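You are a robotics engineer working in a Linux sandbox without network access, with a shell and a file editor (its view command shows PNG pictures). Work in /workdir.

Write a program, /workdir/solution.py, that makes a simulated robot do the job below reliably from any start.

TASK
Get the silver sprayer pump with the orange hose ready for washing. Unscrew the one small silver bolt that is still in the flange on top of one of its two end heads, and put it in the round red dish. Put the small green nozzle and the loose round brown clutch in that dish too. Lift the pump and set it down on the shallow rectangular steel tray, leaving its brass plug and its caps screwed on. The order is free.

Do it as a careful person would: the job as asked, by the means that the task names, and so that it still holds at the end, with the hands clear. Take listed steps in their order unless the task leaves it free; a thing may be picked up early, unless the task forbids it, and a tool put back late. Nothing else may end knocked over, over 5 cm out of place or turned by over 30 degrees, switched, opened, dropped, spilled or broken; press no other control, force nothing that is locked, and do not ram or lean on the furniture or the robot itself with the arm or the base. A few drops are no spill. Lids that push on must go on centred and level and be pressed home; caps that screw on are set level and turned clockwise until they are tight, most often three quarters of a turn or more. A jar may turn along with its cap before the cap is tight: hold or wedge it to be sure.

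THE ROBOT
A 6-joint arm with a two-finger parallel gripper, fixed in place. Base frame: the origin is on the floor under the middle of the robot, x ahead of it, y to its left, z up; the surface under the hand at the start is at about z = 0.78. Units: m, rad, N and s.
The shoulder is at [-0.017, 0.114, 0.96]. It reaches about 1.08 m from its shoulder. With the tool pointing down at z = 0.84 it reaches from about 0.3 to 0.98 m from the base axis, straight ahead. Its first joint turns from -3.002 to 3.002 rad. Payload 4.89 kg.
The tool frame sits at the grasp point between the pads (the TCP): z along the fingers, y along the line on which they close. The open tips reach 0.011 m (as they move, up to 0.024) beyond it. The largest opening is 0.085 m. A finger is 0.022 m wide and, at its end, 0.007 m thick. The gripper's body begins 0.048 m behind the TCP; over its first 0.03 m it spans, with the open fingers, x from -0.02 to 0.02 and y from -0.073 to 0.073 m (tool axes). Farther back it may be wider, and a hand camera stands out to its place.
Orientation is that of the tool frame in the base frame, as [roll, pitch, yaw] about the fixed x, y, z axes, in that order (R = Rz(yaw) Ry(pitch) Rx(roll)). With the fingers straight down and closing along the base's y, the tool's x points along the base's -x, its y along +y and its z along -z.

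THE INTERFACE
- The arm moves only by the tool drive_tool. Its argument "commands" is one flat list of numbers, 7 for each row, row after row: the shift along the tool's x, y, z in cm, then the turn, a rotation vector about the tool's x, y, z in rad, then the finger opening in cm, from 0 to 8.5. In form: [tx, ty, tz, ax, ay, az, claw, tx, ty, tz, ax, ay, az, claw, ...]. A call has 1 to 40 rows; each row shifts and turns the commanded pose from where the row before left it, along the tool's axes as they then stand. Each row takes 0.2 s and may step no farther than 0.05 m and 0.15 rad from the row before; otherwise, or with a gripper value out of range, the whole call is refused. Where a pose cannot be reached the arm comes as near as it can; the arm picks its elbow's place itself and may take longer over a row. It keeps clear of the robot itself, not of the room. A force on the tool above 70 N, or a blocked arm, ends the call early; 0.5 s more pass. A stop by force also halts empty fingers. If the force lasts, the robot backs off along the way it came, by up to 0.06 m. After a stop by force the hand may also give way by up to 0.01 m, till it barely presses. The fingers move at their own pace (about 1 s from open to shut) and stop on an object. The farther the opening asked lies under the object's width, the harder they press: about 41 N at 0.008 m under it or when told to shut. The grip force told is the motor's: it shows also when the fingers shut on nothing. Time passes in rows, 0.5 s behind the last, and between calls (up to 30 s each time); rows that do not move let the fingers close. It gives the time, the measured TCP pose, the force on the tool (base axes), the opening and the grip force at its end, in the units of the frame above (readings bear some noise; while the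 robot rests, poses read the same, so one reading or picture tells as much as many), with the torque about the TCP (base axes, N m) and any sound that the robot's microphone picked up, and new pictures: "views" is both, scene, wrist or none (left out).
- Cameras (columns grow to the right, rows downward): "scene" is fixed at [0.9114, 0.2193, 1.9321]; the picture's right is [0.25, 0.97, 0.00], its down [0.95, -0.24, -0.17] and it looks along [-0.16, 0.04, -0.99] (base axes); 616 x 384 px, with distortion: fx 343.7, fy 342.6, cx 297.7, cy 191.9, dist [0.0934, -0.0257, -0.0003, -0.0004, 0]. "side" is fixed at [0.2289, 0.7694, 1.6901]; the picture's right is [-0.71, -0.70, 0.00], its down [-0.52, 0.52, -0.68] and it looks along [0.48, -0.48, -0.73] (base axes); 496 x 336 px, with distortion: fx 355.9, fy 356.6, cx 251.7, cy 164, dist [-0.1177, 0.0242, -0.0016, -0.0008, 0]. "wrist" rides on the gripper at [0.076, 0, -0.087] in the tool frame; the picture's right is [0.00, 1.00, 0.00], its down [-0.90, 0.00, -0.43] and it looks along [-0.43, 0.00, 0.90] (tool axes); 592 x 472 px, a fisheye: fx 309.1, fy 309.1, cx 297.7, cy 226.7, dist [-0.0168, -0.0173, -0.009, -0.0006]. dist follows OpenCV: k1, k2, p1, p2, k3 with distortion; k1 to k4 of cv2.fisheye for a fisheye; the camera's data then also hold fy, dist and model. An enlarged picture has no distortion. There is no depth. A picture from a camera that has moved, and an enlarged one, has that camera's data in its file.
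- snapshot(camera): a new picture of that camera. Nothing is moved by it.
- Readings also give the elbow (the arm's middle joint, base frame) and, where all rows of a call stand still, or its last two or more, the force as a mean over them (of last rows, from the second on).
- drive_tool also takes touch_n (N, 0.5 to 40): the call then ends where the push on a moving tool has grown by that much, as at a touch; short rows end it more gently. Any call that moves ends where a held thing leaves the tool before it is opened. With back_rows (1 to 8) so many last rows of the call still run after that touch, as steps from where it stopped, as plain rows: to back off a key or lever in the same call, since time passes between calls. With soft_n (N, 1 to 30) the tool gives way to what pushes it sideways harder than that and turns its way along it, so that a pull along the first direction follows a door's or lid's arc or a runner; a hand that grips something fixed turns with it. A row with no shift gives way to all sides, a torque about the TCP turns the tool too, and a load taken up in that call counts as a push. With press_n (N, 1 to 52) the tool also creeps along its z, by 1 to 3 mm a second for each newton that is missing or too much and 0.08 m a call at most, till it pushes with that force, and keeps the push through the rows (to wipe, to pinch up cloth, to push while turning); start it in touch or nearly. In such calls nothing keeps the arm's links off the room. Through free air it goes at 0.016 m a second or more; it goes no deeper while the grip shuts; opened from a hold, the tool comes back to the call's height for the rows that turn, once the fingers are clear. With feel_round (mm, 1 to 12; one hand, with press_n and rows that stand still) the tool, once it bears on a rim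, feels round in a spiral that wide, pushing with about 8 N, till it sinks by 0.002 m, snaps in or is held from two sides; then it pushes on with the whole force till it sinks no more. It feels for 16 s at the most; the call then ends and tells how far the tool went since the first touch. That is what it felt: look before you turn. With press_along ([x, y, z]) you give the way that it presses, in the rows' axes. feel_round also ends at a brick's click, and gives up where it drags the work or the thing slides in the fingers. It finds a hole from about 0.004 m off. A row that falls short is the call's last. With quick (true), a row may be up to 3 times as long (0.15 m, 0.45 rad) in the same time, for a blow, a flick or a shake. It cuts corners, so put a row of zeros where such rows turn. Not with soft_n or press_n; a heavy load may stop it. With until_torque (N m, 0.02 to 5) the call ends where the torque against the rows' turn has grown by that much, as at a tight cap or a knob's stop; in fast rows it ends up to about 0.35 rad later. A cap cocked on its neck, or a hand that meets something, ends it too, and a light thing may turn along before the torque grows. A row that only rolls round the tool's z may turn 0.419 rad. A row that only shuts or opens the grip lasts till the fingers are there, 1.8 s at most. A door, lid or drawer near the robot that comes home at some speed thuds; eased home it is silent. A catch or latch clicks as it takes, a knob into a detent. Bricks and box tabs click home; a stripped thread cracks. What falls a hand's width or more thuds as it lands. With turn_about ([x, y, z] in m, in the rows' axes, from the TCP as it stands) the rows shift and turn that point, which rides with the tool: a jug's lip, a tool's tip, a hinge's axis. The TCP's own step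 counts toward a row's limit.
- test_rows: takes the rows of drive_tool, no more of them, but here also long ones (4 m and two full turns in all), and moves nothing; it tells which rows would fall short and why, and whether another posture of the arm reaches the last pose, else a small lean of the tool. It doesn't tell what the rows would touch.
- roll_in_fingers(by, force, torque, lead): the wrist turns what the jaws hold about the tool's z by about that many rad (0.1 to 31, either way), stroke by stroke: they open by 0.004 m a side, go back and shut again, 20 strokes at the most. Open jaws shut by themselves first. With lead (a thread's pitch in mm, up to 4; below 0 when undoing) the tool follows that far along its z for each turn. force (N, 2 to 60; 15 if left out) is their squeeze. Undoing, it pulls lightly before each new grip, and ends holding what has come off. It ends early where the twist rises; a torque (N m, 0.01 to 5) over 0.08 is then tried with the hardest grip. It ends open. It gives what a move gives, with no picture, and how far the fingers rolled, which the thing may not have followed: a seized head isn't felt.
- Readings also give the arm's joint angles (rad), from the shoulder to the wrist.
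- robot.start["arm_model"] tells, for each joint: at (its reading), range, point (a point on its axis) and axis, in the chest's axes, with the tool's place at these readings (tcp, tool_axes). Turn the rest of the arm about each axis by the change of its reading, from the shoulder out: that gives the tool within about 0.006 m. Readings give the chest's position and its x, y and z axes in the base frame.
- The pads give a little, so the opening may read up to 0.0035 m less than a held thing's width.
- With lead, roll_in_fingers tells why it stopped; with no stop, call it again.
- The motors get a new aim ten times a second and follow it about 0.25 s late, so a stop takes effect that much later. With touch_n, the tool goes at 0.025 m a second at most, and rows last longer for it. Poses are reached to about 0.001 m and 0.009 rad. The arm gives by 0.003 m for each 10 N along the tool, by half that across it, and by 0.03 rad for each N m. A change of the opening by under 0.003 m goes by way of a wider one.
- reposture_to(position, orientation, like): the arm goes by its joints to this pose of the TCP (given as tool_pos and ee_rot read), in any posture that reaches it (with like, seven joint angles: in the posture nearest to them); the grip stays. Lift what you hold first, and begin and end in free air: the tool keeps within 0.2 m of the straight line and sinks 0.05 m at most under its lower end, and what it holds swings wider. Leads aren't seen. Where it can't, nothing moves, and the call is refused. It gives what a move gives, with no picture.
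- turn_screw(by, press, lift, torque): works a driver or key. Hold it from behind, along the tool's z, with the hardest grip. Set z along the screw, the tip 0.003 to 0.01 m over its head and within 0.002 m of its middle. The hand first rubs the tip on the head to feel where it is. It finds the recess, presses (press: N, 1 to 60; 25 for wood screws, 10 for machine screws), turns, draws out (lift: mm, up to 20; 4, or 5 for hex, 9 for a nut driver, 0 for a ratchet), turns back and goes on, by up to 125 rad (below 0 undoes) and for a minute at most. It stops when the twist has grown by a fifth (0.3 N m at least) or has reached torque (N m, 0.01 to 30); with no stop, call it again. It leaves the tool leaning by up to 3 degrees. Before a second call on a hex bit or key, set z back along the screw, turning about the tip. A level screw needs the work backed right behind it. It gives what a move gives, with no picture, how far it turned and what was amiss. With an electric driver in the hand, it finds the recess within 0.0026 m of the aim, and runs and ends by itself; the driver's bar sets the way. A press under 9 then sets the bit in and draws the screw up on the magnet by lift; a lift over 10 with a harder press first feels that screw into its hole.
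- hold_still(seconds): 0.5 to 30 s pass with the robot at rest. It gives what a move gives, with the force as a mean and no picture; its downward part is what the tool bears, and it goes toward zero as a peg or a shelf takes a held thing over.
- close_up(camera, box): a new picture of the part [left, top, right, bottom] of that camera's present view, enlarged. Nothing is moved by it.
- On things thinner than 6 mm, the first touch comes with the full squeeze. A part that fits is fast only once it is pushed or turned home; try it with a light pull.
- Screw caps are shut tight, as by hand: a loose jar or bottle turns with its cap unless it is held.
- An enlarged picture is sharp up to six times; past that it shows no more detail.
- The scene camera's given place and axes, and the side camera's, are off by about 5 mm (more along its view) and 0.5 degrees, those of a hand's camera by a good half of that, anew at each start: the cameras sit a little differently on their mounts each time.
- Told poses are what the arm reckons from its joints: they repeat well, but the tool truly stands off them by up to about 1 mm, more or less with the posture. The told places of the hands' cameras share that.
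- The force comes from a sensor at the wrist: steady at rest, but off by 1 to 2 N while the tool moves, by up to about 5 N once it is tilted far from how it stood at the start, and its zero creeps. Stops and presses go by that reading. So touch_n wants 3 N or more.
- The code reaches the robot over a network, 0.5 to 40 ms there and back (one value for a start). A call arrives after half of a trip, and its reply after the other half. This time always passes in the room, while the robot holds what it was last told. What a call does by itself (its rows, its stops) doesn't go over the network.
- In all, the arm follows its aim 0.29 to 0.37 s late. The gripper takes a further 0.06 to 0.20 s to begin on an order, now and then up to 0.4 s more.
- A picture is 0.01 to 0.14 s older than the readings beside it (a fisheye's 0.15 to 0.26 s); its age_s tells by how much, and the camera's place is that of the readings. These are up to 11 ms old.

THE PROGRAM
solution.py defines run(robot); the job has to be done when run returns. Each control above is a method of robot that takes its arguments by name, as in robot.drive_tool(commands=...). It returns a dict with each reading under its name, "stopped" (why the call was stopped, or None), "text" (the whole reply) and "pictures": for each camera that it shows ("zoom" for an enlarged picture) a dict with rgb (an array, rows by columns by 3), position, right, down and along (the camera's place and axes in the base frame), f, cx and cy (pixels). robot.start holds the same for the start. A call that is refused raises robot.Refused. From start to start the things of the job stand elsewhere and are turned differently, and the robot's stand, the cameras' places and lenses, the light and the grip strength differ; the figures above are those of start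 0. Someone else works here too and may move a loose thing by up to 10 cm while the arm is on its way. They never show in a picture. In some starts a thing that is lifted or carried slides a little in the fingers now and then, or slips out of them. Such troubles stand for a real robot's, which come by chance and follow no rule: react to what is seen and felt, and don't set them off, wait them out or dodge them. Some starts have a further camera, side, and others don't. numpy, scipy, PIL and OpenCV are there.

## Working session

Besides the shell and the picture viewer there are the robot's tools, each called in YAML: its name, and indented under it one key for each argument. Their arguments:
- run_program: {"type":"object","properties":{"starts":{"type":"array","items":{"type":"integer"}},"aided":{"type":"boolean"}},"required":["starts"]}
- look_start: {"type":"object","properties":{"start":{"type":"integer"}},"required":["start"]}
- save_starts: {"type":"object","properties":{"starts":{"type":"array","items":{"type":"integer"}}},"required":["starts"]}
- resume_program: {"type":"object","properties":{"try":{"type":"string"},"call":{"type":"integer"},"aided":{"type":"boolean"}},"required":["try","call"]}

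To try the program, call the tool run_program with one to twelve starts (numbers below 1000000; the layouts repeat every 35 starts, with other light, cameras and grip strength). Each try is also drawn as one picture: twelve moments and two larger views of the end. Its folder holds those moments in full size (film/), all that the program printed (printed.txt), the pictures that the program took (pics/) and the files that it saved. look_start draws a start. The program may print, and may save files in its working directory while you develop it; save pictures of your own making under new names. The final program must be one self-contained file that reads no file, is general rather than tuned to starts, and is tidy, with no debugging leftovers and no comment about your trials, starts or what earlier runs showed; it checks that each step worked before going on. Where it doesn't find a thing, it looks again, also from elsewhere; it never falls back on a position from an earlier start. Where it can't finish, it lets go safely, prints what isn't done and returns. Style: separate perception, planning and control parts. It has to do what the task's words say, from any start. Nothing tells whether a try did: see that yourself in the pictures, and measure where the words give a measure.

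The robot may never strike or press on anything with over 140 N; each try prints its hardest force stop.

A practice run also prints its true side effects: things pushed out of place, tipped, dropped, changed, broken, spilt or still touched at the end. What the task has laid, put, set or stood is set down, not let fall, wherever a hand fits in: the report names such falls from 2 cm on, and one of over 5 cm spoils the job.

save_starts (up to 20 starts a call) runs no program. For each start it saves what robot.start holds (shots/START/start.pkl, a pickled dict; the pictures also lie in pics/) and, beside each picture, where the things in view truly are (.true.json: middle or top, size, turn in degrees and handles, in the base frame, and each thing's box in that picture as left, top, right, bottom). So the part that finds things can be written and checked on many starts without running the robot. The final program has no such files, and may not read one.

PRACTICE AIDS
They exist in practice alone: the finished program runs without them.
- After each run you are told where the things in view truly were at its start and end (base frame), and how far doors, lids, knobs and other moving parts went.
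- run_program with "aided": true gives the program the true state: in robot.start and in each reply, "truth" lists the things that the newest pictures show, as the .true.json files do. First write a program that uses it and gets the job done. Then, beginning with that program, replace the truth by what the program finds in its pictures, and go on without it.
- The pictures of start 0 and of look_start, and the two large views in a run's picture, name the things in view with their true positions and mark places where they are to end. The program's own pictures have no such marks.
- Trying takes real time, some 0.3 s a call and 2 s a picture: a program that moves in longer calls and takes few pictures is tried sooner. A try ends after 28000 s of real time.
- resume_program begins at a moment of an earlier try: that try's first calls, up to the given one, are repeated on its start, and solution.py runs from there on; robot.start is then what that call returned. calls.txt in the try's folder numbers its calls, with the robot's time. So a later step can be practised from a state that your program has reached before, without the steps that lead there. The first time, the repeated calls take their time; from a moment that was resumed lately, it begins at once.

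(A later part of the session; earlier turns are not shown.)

View /workdir/v/a.png

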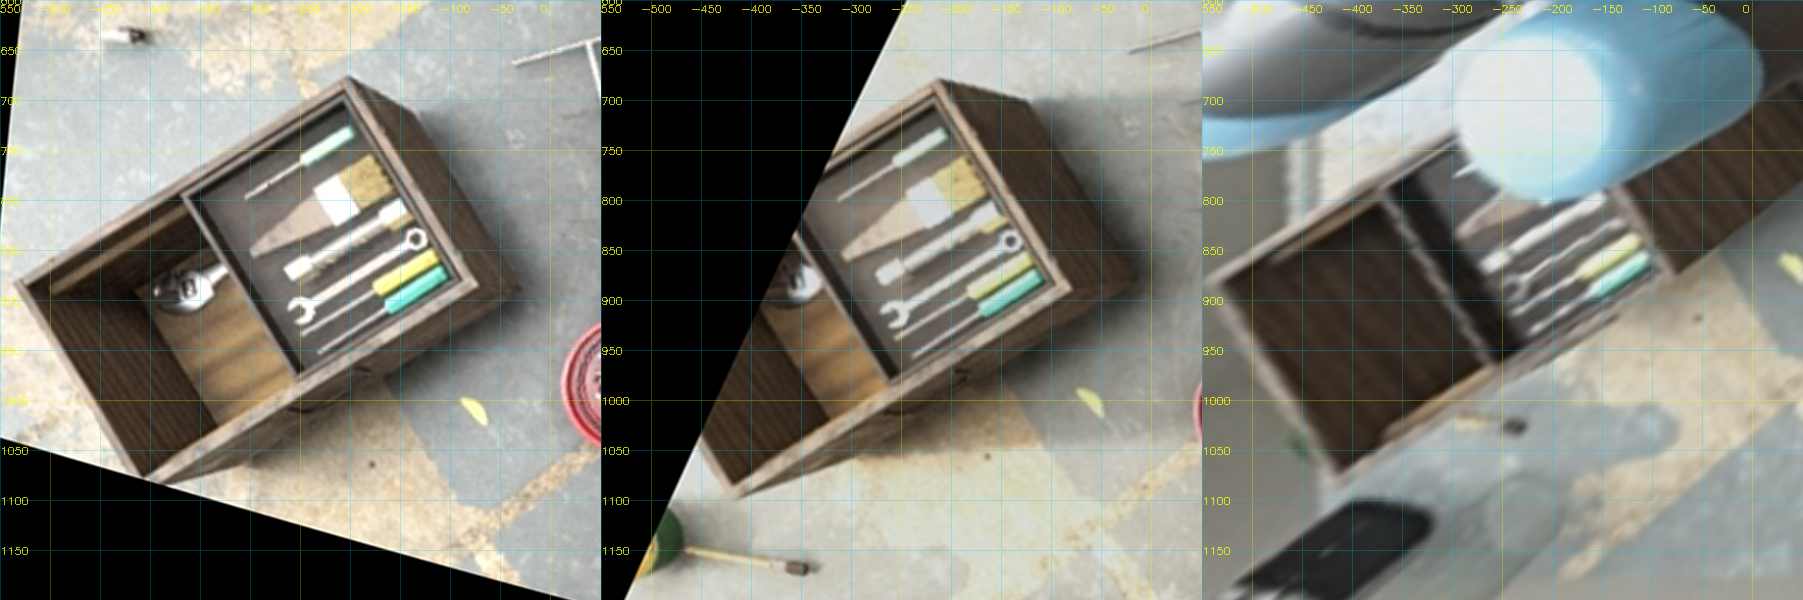

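```bash
cd /workdir; ls; ls dev runs v | head -150; cat dev/base.py; cat dev/e10.py; cat dev/ortho.py
```

```text
dev
pics
runs
shots
solution.py
start0
v
dev:
base.py
e1.py
e10.py
e2.py
e3.py
e4.py
e5.py
e6.py
e7.py
e8.py
e9.py
list.py
m.py
mont.py
ortho.py

runs:
003_start0
004_start0
005_start0
006_start0
007_start0
008_start0
009_start0
010_start0
011_start0
012_start0
013_start2

v:
a.png
b.png
m0.png
m1.png
m2.png
m3.png
import numpy as np, cv2, pickle, os, sys, time
from scipy.spatial.transform import Rotation as Rot

def Rof(r): return Rot.from_euler('xyz', r['ee_rot']).as_matrix()
def down(yaw=0.0, lean=0.0):
    """tool down; yaw about base z; lean>0 tips the fingers outward (+x at yaw 0)"""
    R0=np.array([[-1,0,0],[0,1,0],[0,0,-1.]])
    return Rot.from_euler('z',yaw).as_matrix()@Rot.from_euler('y',-lean).as_matrix()@R0
class A:
    def __init__(s,robot):
        s.r=robot; s.last=robot.start; s.claw=min(8.5,max(0,robot.start['grip_width']*100)); s.sync()
    def sync(s): s.cp=s.p; s.cR=s.R
    @property
    def p(s): return np.array(s.last['tool_pos'])
    @property
    def R(s): return Rof(s.last)
    def rows(s,p,R,step=0.04,turn=0.12,claw=None,p0=None,R0=None):
        p0=s.cp if p0 is None else p0; R0=s.cR if R0 is None else R0
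        if claw is not None: s.claw=claw
        rv=Rot.from_matrix(R0.T@R).as_rotvec(); d=np.array(p)-p0
        n=int(max(1,np.ceil(np.linalg.norm(d)/step),np.ceil(np.linalg.norm(rv)/turn)))
        out=[];Rc=R0
        for i in range(n):
            out.append([*(Rc.T@d/n*100),*(rv/n),s.claw]); Rc=Rc@Rot.from_rotvec(rv/n).as_matrix()
        return out
    def drive(s,rows,**k):
        for i in range(0,len(rows),40):
            s.last=s.r.drive_tool(commands=[float(x) for r in rows[i:i+40] for x in r],**k)
            for r in rows[i:i+40]:
                s.cp=s.cp+s.cR@np.array(r[:3])/100; s.cR=s.cR@Rot.from_rotvec(r[3:6]).as_matrix()
            if s.last['stopped'] or 'short' in s.last['text']:
                print('STOP',s.last['text'].split('chest axes')[1].split('\n',1)[-1][:300]); s.sync(); break
        return s.last
    def st(s):
        l=s.last
        return 'p %s yaw %.3f F %s M %s w %s g %s t %s'%(l['tool_pos'],l['ee_rot'][2],l['wrist_force'],l['moment'],l['grip_width'],l['finger_force'],l['t'])+(' '+s.extra() if s.extra() else '')
    def extra(s):
        return ' | '.join(x for x in s.last['text'].split('chest axes')[-1].split('\n')[1:])
    def go(s,p,R=None,step=0.04,turn=0.12,claw=None,quiet=False,**k):
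        R=s.cR if R is None else R
        s.drive(s.rows(p,R,step,turn,claw),**k)
        if not quiet: print('go err',np.round((s.p-p)*1000,1),np.round(Rot.from_matrix(s.R.T@R).magnitude(),4),s.st())
        return s.last
    def grip(s,claw):
        s.claw=claw
        s.drive([[0,0,0,0,0,0,claw]]); print('grip',claw,s.st())
    def truth(s,name,near=None):
        T=[t for t in s.last['truth'] if t['name']==name]
        if near is not None: T.sort(key=lambda t:np.linalg.norm(np.array(t['centre'])-near))
        return T[0] if T else None
    def save(s,name,r):
        pickle.dump({k:v for k,v in r.items()},open(name+'.pkl','wb'))
    def snap(s,cam,name):
        r=s.r.snapshot(camera=cam); s.save(name,r); return r
    def zoom(s,cam,box,name):
        r=s.r.close_up(camera=cam,box=[int(b) for b in box]); s.save(name,r); return r
def project(cam,P):
    P=np.atleast_2d(P)-cam['position']
    x=P@cam['right'];y=P@cam['down'];z=P@cam['along']
    a=x/z;b=y/z; m=cam.get('model'); d=cam.get('dist')
    if m=='fisheye':
        r=np.hypot(x,y);th=np.arctan2(r,z);t2=th*th
        td=th*(1+d[0]*t2+d[1]*t2**2+d[2]*t2**3+d[3]*t2**4)
        a=x/np.maximum(r,1e-9)*td;b=y/np.maximum(r,1e-9)*td
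    elif m=='radial':
        r2=a*a+b*b;k=1+d[0]*r2+d[1]*r2*r2+d[4]*r2**3
        a,b=a*k+2*d[2]*a*b+d[3]*(r2+2*a*a),b*k+d[2]*(r2+2*b*b)+2*d[3]*a*b
    return np.stack([cam['f']*a+cam['cx'],cam.get('fy',cam['f'])*b+cam['cy']],-1)
CAMP=np.array([0.076,0,-0.087]); CAMA=np.array([-0.43,0,0.903])
def lookpose(T,yaw,lean,dist,up=0.0):
    R=down(yaw,lean)
    ax=Rot.from_rotvec([0,up,0]).apply(CAMA)
    return np.array(T)-R@(ax*dist+CAMP),R
def zz(a,cam,c,P,half,name,asp=1.0):
    u=project(c,P)[0]; H,W=c['rgb'].shape[:2]
    return a.zoom(cam,[max(0,u[0]-half*asp),max(0,u[1]-half),min(W,u[0]+half*asp),min(H,u[1]+half)],name)
def run(robot):
    a=A(robot)
    a.grip(0); a.last=robot.hold_still(seconds=1); print('GRIP',a.last['finger_force'])
exec(open('dev/base.py').read())
def load(f,k='zoom'): return pickle.load(open(f,'rb'))['pictures'][k]
def ortho(c,O,ex,ey,rx,ry,res=0.0003,grid=0.01):
    xs=np.arange(rx[0],rx[1],res);ys=np.arange(ry[0],ry[1],res)
    X,Y=np.meshgrid(xs,ys); P=O+X[...,None]*ex+Y[...,None]*ey
    uv=project(c,P.reshape(-1,3)).reshape(*X.shape,2).astype(np.float32)
    im=cv2.remap(c['rgb'][...,::-1].copy(),uv[...,0],uv[...,1],cv2.INTER_CUBIC)
    if grid:
        o=im.copy()
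        for g in np.arange(np.ceil(rx[0]/grid),rx[1]/grid):
            x=int((g*grid-rx[0])/res); cv2.line(o,(x,0),(x,len(ys)),(0,255,255) if g%5==0 else (255,200,0),1); cv2.putText(im,'%d'%round(g*grid*1000),(x-10,12),0,0.35,(0,255,255),1)
        for g in np.arange(np.ceil(ry[0]/grid),ry[1]/grid):
            y=int((g*grid-ry[0])/res); cv2.line(o,(0,y),(len(xs),y),(0,255,255) if g%5==0 else (255,200,0),1); cv2.putText(im,'%d'%round(g*grid*1000),(0,y+4),0,0.35,(0,255,255),1)
        im=cv2.addWeighted(im,0.75,o,0.25,0)
    return im
O=np.array([0.805,0.5305,0]);u=np.array([0.990,0.139,0]);v=np.array([-0.139,0.990,0]);Z=np.array([0,0,1.])
```

View /workdir/start0/pics/000_scene.png

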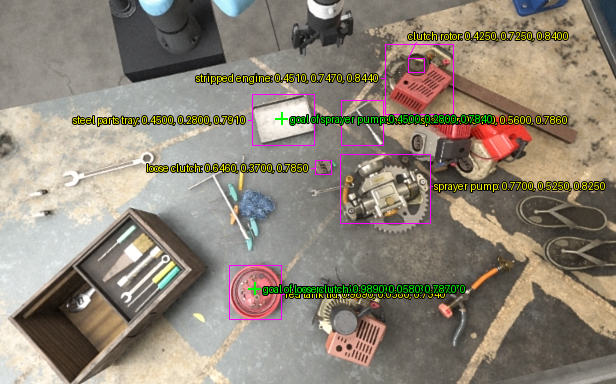

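View /workdir/start0/pics/000_wrist.png

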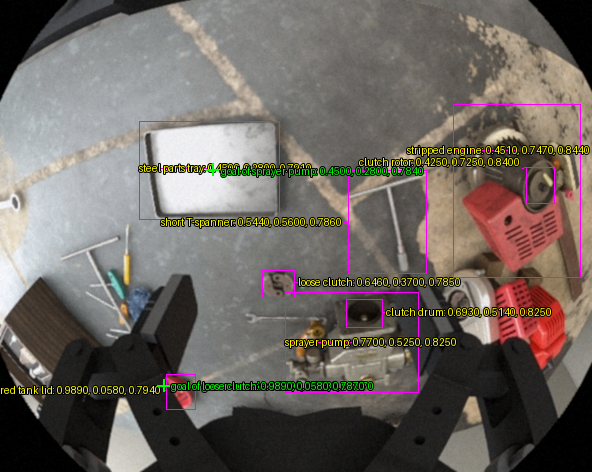

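View /workdir/start0/pics/000_side.png

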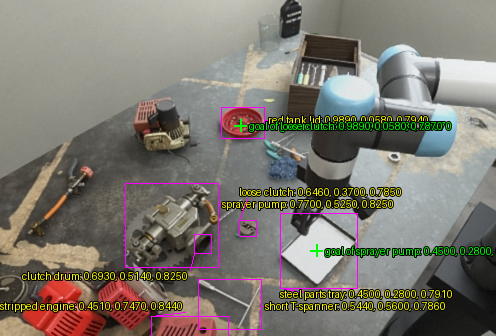

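```bash
cd /workdir; for i in 5 6 7 8 9; do echo "--- e$i"; cat dev/e$i.py; done; cat dev/m.py dev/list.py; cat shots/0/*.json | head -c 200; ls shots/0 shots/0/pics runs/004_start0 runs/003_start0
```

```text
--- e5
Z=np.array([0,0,1.])
def run(robot):
    a=A(robot)
    O=np.array([0.805,0.5305,0]);u=np.array([0.990,0.139,0]);v=np.array([-0.139,0.990,0])
    B=O+u*0.0215-v*0.1216
    def tr():
        b=a.truth('head bolt',B+Z*0.85);p=a.truth('sprayer pump')
        return 'bolt %s %s %s %s pump %s %s %s'%(b['centre'],b['yaw'],b['tilt'],b['foot_top_z'],p['centre'],p['yaw'],p['tilt'])
    def look(n):
        r=a.snap('wrist','s'); a.last=dict(a.last,truth=r['truth'])
        zz(a,'wrist',r['pictures']['wrist'],B+Z*0.858,55,'z')
        print('  ',tr())
    off=0.004
    def pose(th,z):
        R=down(0.14+th); return B+Z*z-R[:,0]*off,R
    def arc(t0,t1,z0,z1,claw):
        rows=[];p,R=pose(t0,z0); p=a.cp;R=a.cR
        for f in np.linspace(0,1,9)[1:]:
            q,S=pose(t0+(t1-t0)*f,z0+(z1-z0)*f); rows+=a.rows(q,S,turn=0.15,claw=claw,p0=p,R0=R); p,R=q,S
        return rows
    h=np.pi/6
    a.go(*pose(-h,0.95),claw=1.7)
    a.go(*pose(-h,0.90)); look(0)
    z=0.8812
    a.go(*pose(-h,z),step=0.003); look(1)
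    still=lambda n:[[0,0,0,0,0,0,a.claw]]*n
    for i in range(75):
        a.claw=0.5; a.drive(still(1)); s1='w %.4f g %.1f F %s'%(a.last['grip_width'],a.last['finger_force'],a.last['wrist_force'])
        a.drive(arc(-h,h,z,z+0.001/6,0.5)+still(3)); z+=0.001/6; s2='w %.4f F %s M %s'%(a.last['grip_width'],a.last['wrist_force'],a.last['moment'][2])
        z0=a.p[2]
        a.drive([[0,0,-0.12,0,0,0,0.5]]+still(4)); s3='F %s dz %.1f'%(a.last['wrist_force'],(a.p[2]-z0)*1000)
        print(i,s1,'|',s2,'|',s3,'|',tr(),a.last['t'],a.extra()[:80] if 'allow' not in a.extra() else '')
        if i%12==11: look(i)
        a.drive([[0,0,0.12,0,0,0,0.5],[0,0,0,0,0,0,1.7]])
        a.drive(arc(h,-h,z,z,1.7))
        b=a.truth('head bolt',B+Z*0.85)
        if b['tilt']>10 or np.linalg.norm(np.array(b['centre'][:2])-B[:2])>0.005: break
    look(9)
--- e6
Z=np.array([0,0,1.])
def run(robot):
    a=A(robot)
    O=np.array([0.805,0.5305,0]);u=np.array([0.990,0.139,0]);v=np.array([-0.139,0.990,0])
    B=O+u*0.0215-v*0.1216
    def tr():
        b=a.truth('head bolt',B+Z*0.85);p=a.truth('sprayer pump')
        return 'bolt %s %s %s %s pump %s %s %s'%(b['centre'],b['yaw'],b['tilt'],b['foot_top_z'],p['centre'],p['yaw'],p['tilt'])
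    def look(n):
        r=a.snap('wrist','s'); a.last=dict(a.last,truth=r['truth'])
        zz(a,'wrist',r['pictures']['wrist'],B+Z*0.858,55,'z')
        print('  ',tr())
    off=0.003
    def pose(th,z):
        R=down(0.14+th); return B+Z*z-R[:,0]*off,R
    def arc(t0,t1,z0,z1,claw):
        rows=[];p,R=pose(t0,z0); p=a.cp;R=a.cR
        for f in np.linspace(0,1,9)[1:]:
            q,S=pose(t0+(t1-t0)*f,z0+(z1-z0)*f); rows+=a.rows(q,S,turn=0.15,claw=claw,p0=p,R0=R); p,R=q,S
        return rows
    h=np.pi/6
    a.go(*pose(-h,0.95),claw=1.7)
    a.go(*pose(-h,0.90)); look(0)
    z=0.8812
    a.go(*pose(-h,z),step=0.003); look(1)
    still=lambda n:[[0,0,0,0,0,0,a.claw]]*n
    def call(rows,**k):
        a.last=robot.drive_tool(commands=[float(x) for r in rows for x in r],turn_about=[off,0,0],**k)
        if a.last['stopped']: print(a.last['stopped'])
    S=lambda c,n=1:[[0,0,0,0,0,0,c]]*n
    T=lambda c,s:[[0,0,0,0,0,s*np.pi/9,c]]*3
    pull=0.15
    for i in range(75):
        rows=[]
        if i: rows+=[[0,0,pull-0.1/6,0,0,0,0]]+S(0)+S(1.6)+T(1.6,1)+S(1.6)
        rows+=S(0)+T(0,-1)+[[0,0,-pull,0,0,0,0]]+S(0,4)
        call(rows)
        print(i,a.st()[:125],tr())
        b=a.truth('head bolt',B+Z*0.85)
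        if i%12==11: look(i)
        if b['tilt']>10 or np.linalg.norm(np.array(b['centre'][:2])-B[:2])>0.005: break
    look(9)
--- e7
Z=np.array([0,0,1.])
def run(robot):
    a=A(robot)
    O=np.array([0.805,0.5305,0]);u=np.array([0.990,0.139,0]);v=np.array([-0.139,0.990,0])
    def tr():
        p=a.truth('sprayer pump');t=a.truth('steel parts tray')
        return 'pump %s %s %s %s tray %s %s %s'%(p['centre'],p['yaw'],p['tilt'],p['foot_top_z'],t['centre'],t['yaw'],t['tilt'])
    def hold():
        a.last=robot.hold_still(seconds=1.0); print('hold',a.st(),tr())
    G=O-u*0.023; R=down(0.14)
    a.go(G+Z*0.93,R,claw=8.5); hold()
    a.go(G+Z*0.88,R); a.snap('wrist','s')
    a.go(G+Z*0.85,R,step=0.002,touch_n=4)
    a.go(a.cp+Z*0.0045,R); a.snap('wrist','s')
    a.grip(0); hold()
    a.go(a.cp+Z*0.012,R,step=0.002); hold()
    a.go(a.cp+Z*0.035,R,step=0.005); hold(); a.snap('wrist','s'); a.snap('side','s')
    a.go(a.cp-v*0.08-u*0.02,R,step=0.01); hold()
    T=np.array([0.45+0.015,0.28,a.cp[2]])
    a.go(T,down(0),step=0.015); hold()
    for i in range(16):
        a.go(a.cp-Z*0.004,step=0.002,quiet=True); hold()
        if a.last['wrist_force'][2]>2: break
    c=a.snap('side','s')['pictures']['side']; zz(a,'side',c,T-Z*0.05,70,'z',1.5)
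    a.grip(8.5); hold()
    a.go(a.cp+Z*0.15); hold()
    c=a.snap('wrist','s'); 
    c=a.snap('side','s')['pictures']['side']; zz(a,'side',c,T-Z*0.05,70,'z',1.5)
--- e8
Z=np.array([0,0,1.])
def run(robot):
    a=A(robot); a.claw=0
    def tr():
        p=a.truth('sprayer pump');t=a.truth('steel parts tray')
        return 'pump %s %s %s %s tray %s %s %s'%(p['centre'],p['yaw'],p['tilt'],p['foot_top_z'],t['centre'],t['yaw'],t['tilt'])
    C=np.array([0.45,0.28,0])
    yaw,du,dv=np.pi/2,0.010,0
    R=down(yaw); u=-R[:,0]; v=R[:,1]
    P=C+u*du+v*dv
    a.go(P+Z*0.895,R,step=0.02,quiet=True)
    for i in range(16):
        a.drive([[0,0,0.15,0,0,0,0]]*2+[[0,0,0,0,0,0,0]]*2); print(a.st()[:100],tr())
        if a.last['wrist_force'][2]>-2: break
    a.grip(8.5); a.go(a.cp+Z*0.08); print(tr())
    for T,yaw,lean in [([0.45,0.28,0.80],np.pi/2,1.0),([0.45,0.28,0.80],np.pi+0.3,0.7)]:
        p,R=lookpose(T,yaw,lean,0.34,0.2)
        a.go([a.cp[0],a.cp[1],1.02]); a.go([p[0],p[1],1.02],R); a.go(p,R)
        c=a.snap('wrist','s')['pictures']['wrist']; zz(a,'wrist',c,T,130,'z')
--- e9
Z=np.array([0,0,1.])
def run(robot):
    a=A(robot)
    D=np.array(a.truth('red tank lid')['centre']); D[2]=0
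    a.go(D+[-0.02,0,0.95],down(0),claw=0)
    a.go(D+[-0.03,0,0.86],down(0))
    r=a.snap('wrist','s')
    for t in r['truth']:
        if np.linalg.norm(np.array(t['centre'][:2])-D[:2])<0.09: print(t['name'],np.round((np.array(t['centre'])-D)*1000),t['size'],t['yaw'],t['tilt'],t['foot_top_z'])
    for rr in [0.035,0.05,0.058,0.064]:
        ang=np.radians(177+54+130)
        e=np.array([np.cos(ang),np.sin(ang),0])
        R=down(ang+np.pi/2) if np.cos(ang+np.pi/2)>0 else down(ang-np.pi/2)
        a.go(D+e*rr+Z*0.85,R,quiet=True);a.go(D+e*rr+Z*0.835,R,quiet=True)
        a.drive([[0,0,0.1,0,0,0,0]]*35,touch_n=3); print(rr,a.p[2]-0.0242)
        a.go(D+e*rr+Z*0.85,R,quiet=True)
import sys,cv2,numpy as np
# usage: m.py out cols size files...
out,cols,size=sys.argv[1],int(sys.argv[2]),int(sys.argv[3])
ims=[]
for f in sys.argv[4:]:
    im=cv2.imread(f); s=size/im.shape[1]
    im=cv2.resize(im,None,fx=s,fy=s,interpolation=cv2.INTER_CUBIC if s>1 else cv2.INTER_AREA)
    cv2.putText(im,'/'.join(f.split('/')[-3:]).replace('pics/','').replace('.png',''),(3,14),0,0.45,(0,255,255),1)
    ims.append(im)
H=max(i.shape[0] for i in ims)
ims=[cv2.copyMakeBorder(i,0,H-i.shape[0],0,size-i.shape[1],0) for i in ims]
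while len(ims)%cols: ims.append(np.zeros_like(ims[0]))
cv2.imwrite(out,np.vstack([np.hstack(ims[i:i+cols]) for i in range(0,len(ims),cols)]))
import json,pickle,glob
import numpy as np
for s in range(35):
    d=pickle.load(open(f'shots/{s}/start.pkl','rb'))
    T={}
    for f in glob.glob(f'shots/{s}/pics/*.true.json'):
        for t in json.load(open(f))['things']: T[t['name']]=t
    o=[]
    for n in ['red tank lid','sprayer pump','steel parts tray','loose clutch','green nozzle']:
        t=T.get(n)
        o.append('-' if t is None else '%.3f,%.3f,%d'%(*t['centre'][:2],t['yaw']))
    print(s,' | '.join(o), '| r=%.2f'%np.hypot(*T['red tank lid']['centre'][:2]), len(d['pictures']))
runs/003_start0:
calls.txt
film
film.png
pics
printed.txt
solution.py
w1.pkl
w1z.pkl
w2.pkl
w2z.pkl
w3.pkl
w3z.pkl
w4.pkl
w4z.pkl
w5.pkl
w5z.pkl
z_cl.pkl
z_dish.pkl
z_pump.pkl

runs/004_start0:
back.pkl
backz.pkl
backz0.pkl
calls.txt
diag.pkl
diagz.pkl
diagz0.pkl
dish.pkl
dishz.pkl
film
film.png
front.pkl
frontz.pkl
frontz0.pkl
frontz1.pkl
left.pkl
leftz.pkl
pics
printed.txt
right.pkl
rightz.pkl
rightz0.pkl
solution.py
top.pkl
topz.pkl
topz0.pkl
tray.pkl
trayz.pkl

shots/0:
pics
start.pkl

shots/0/pics:
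000_scene.json
000_scene.png
000_scene.true.json
000_side.json
000_side.png
000_side.true.json
000_wrist.json
000_wrist.png
000_wrist.true.jsoncat: 'shots/0/*.json': No such file or directory
```

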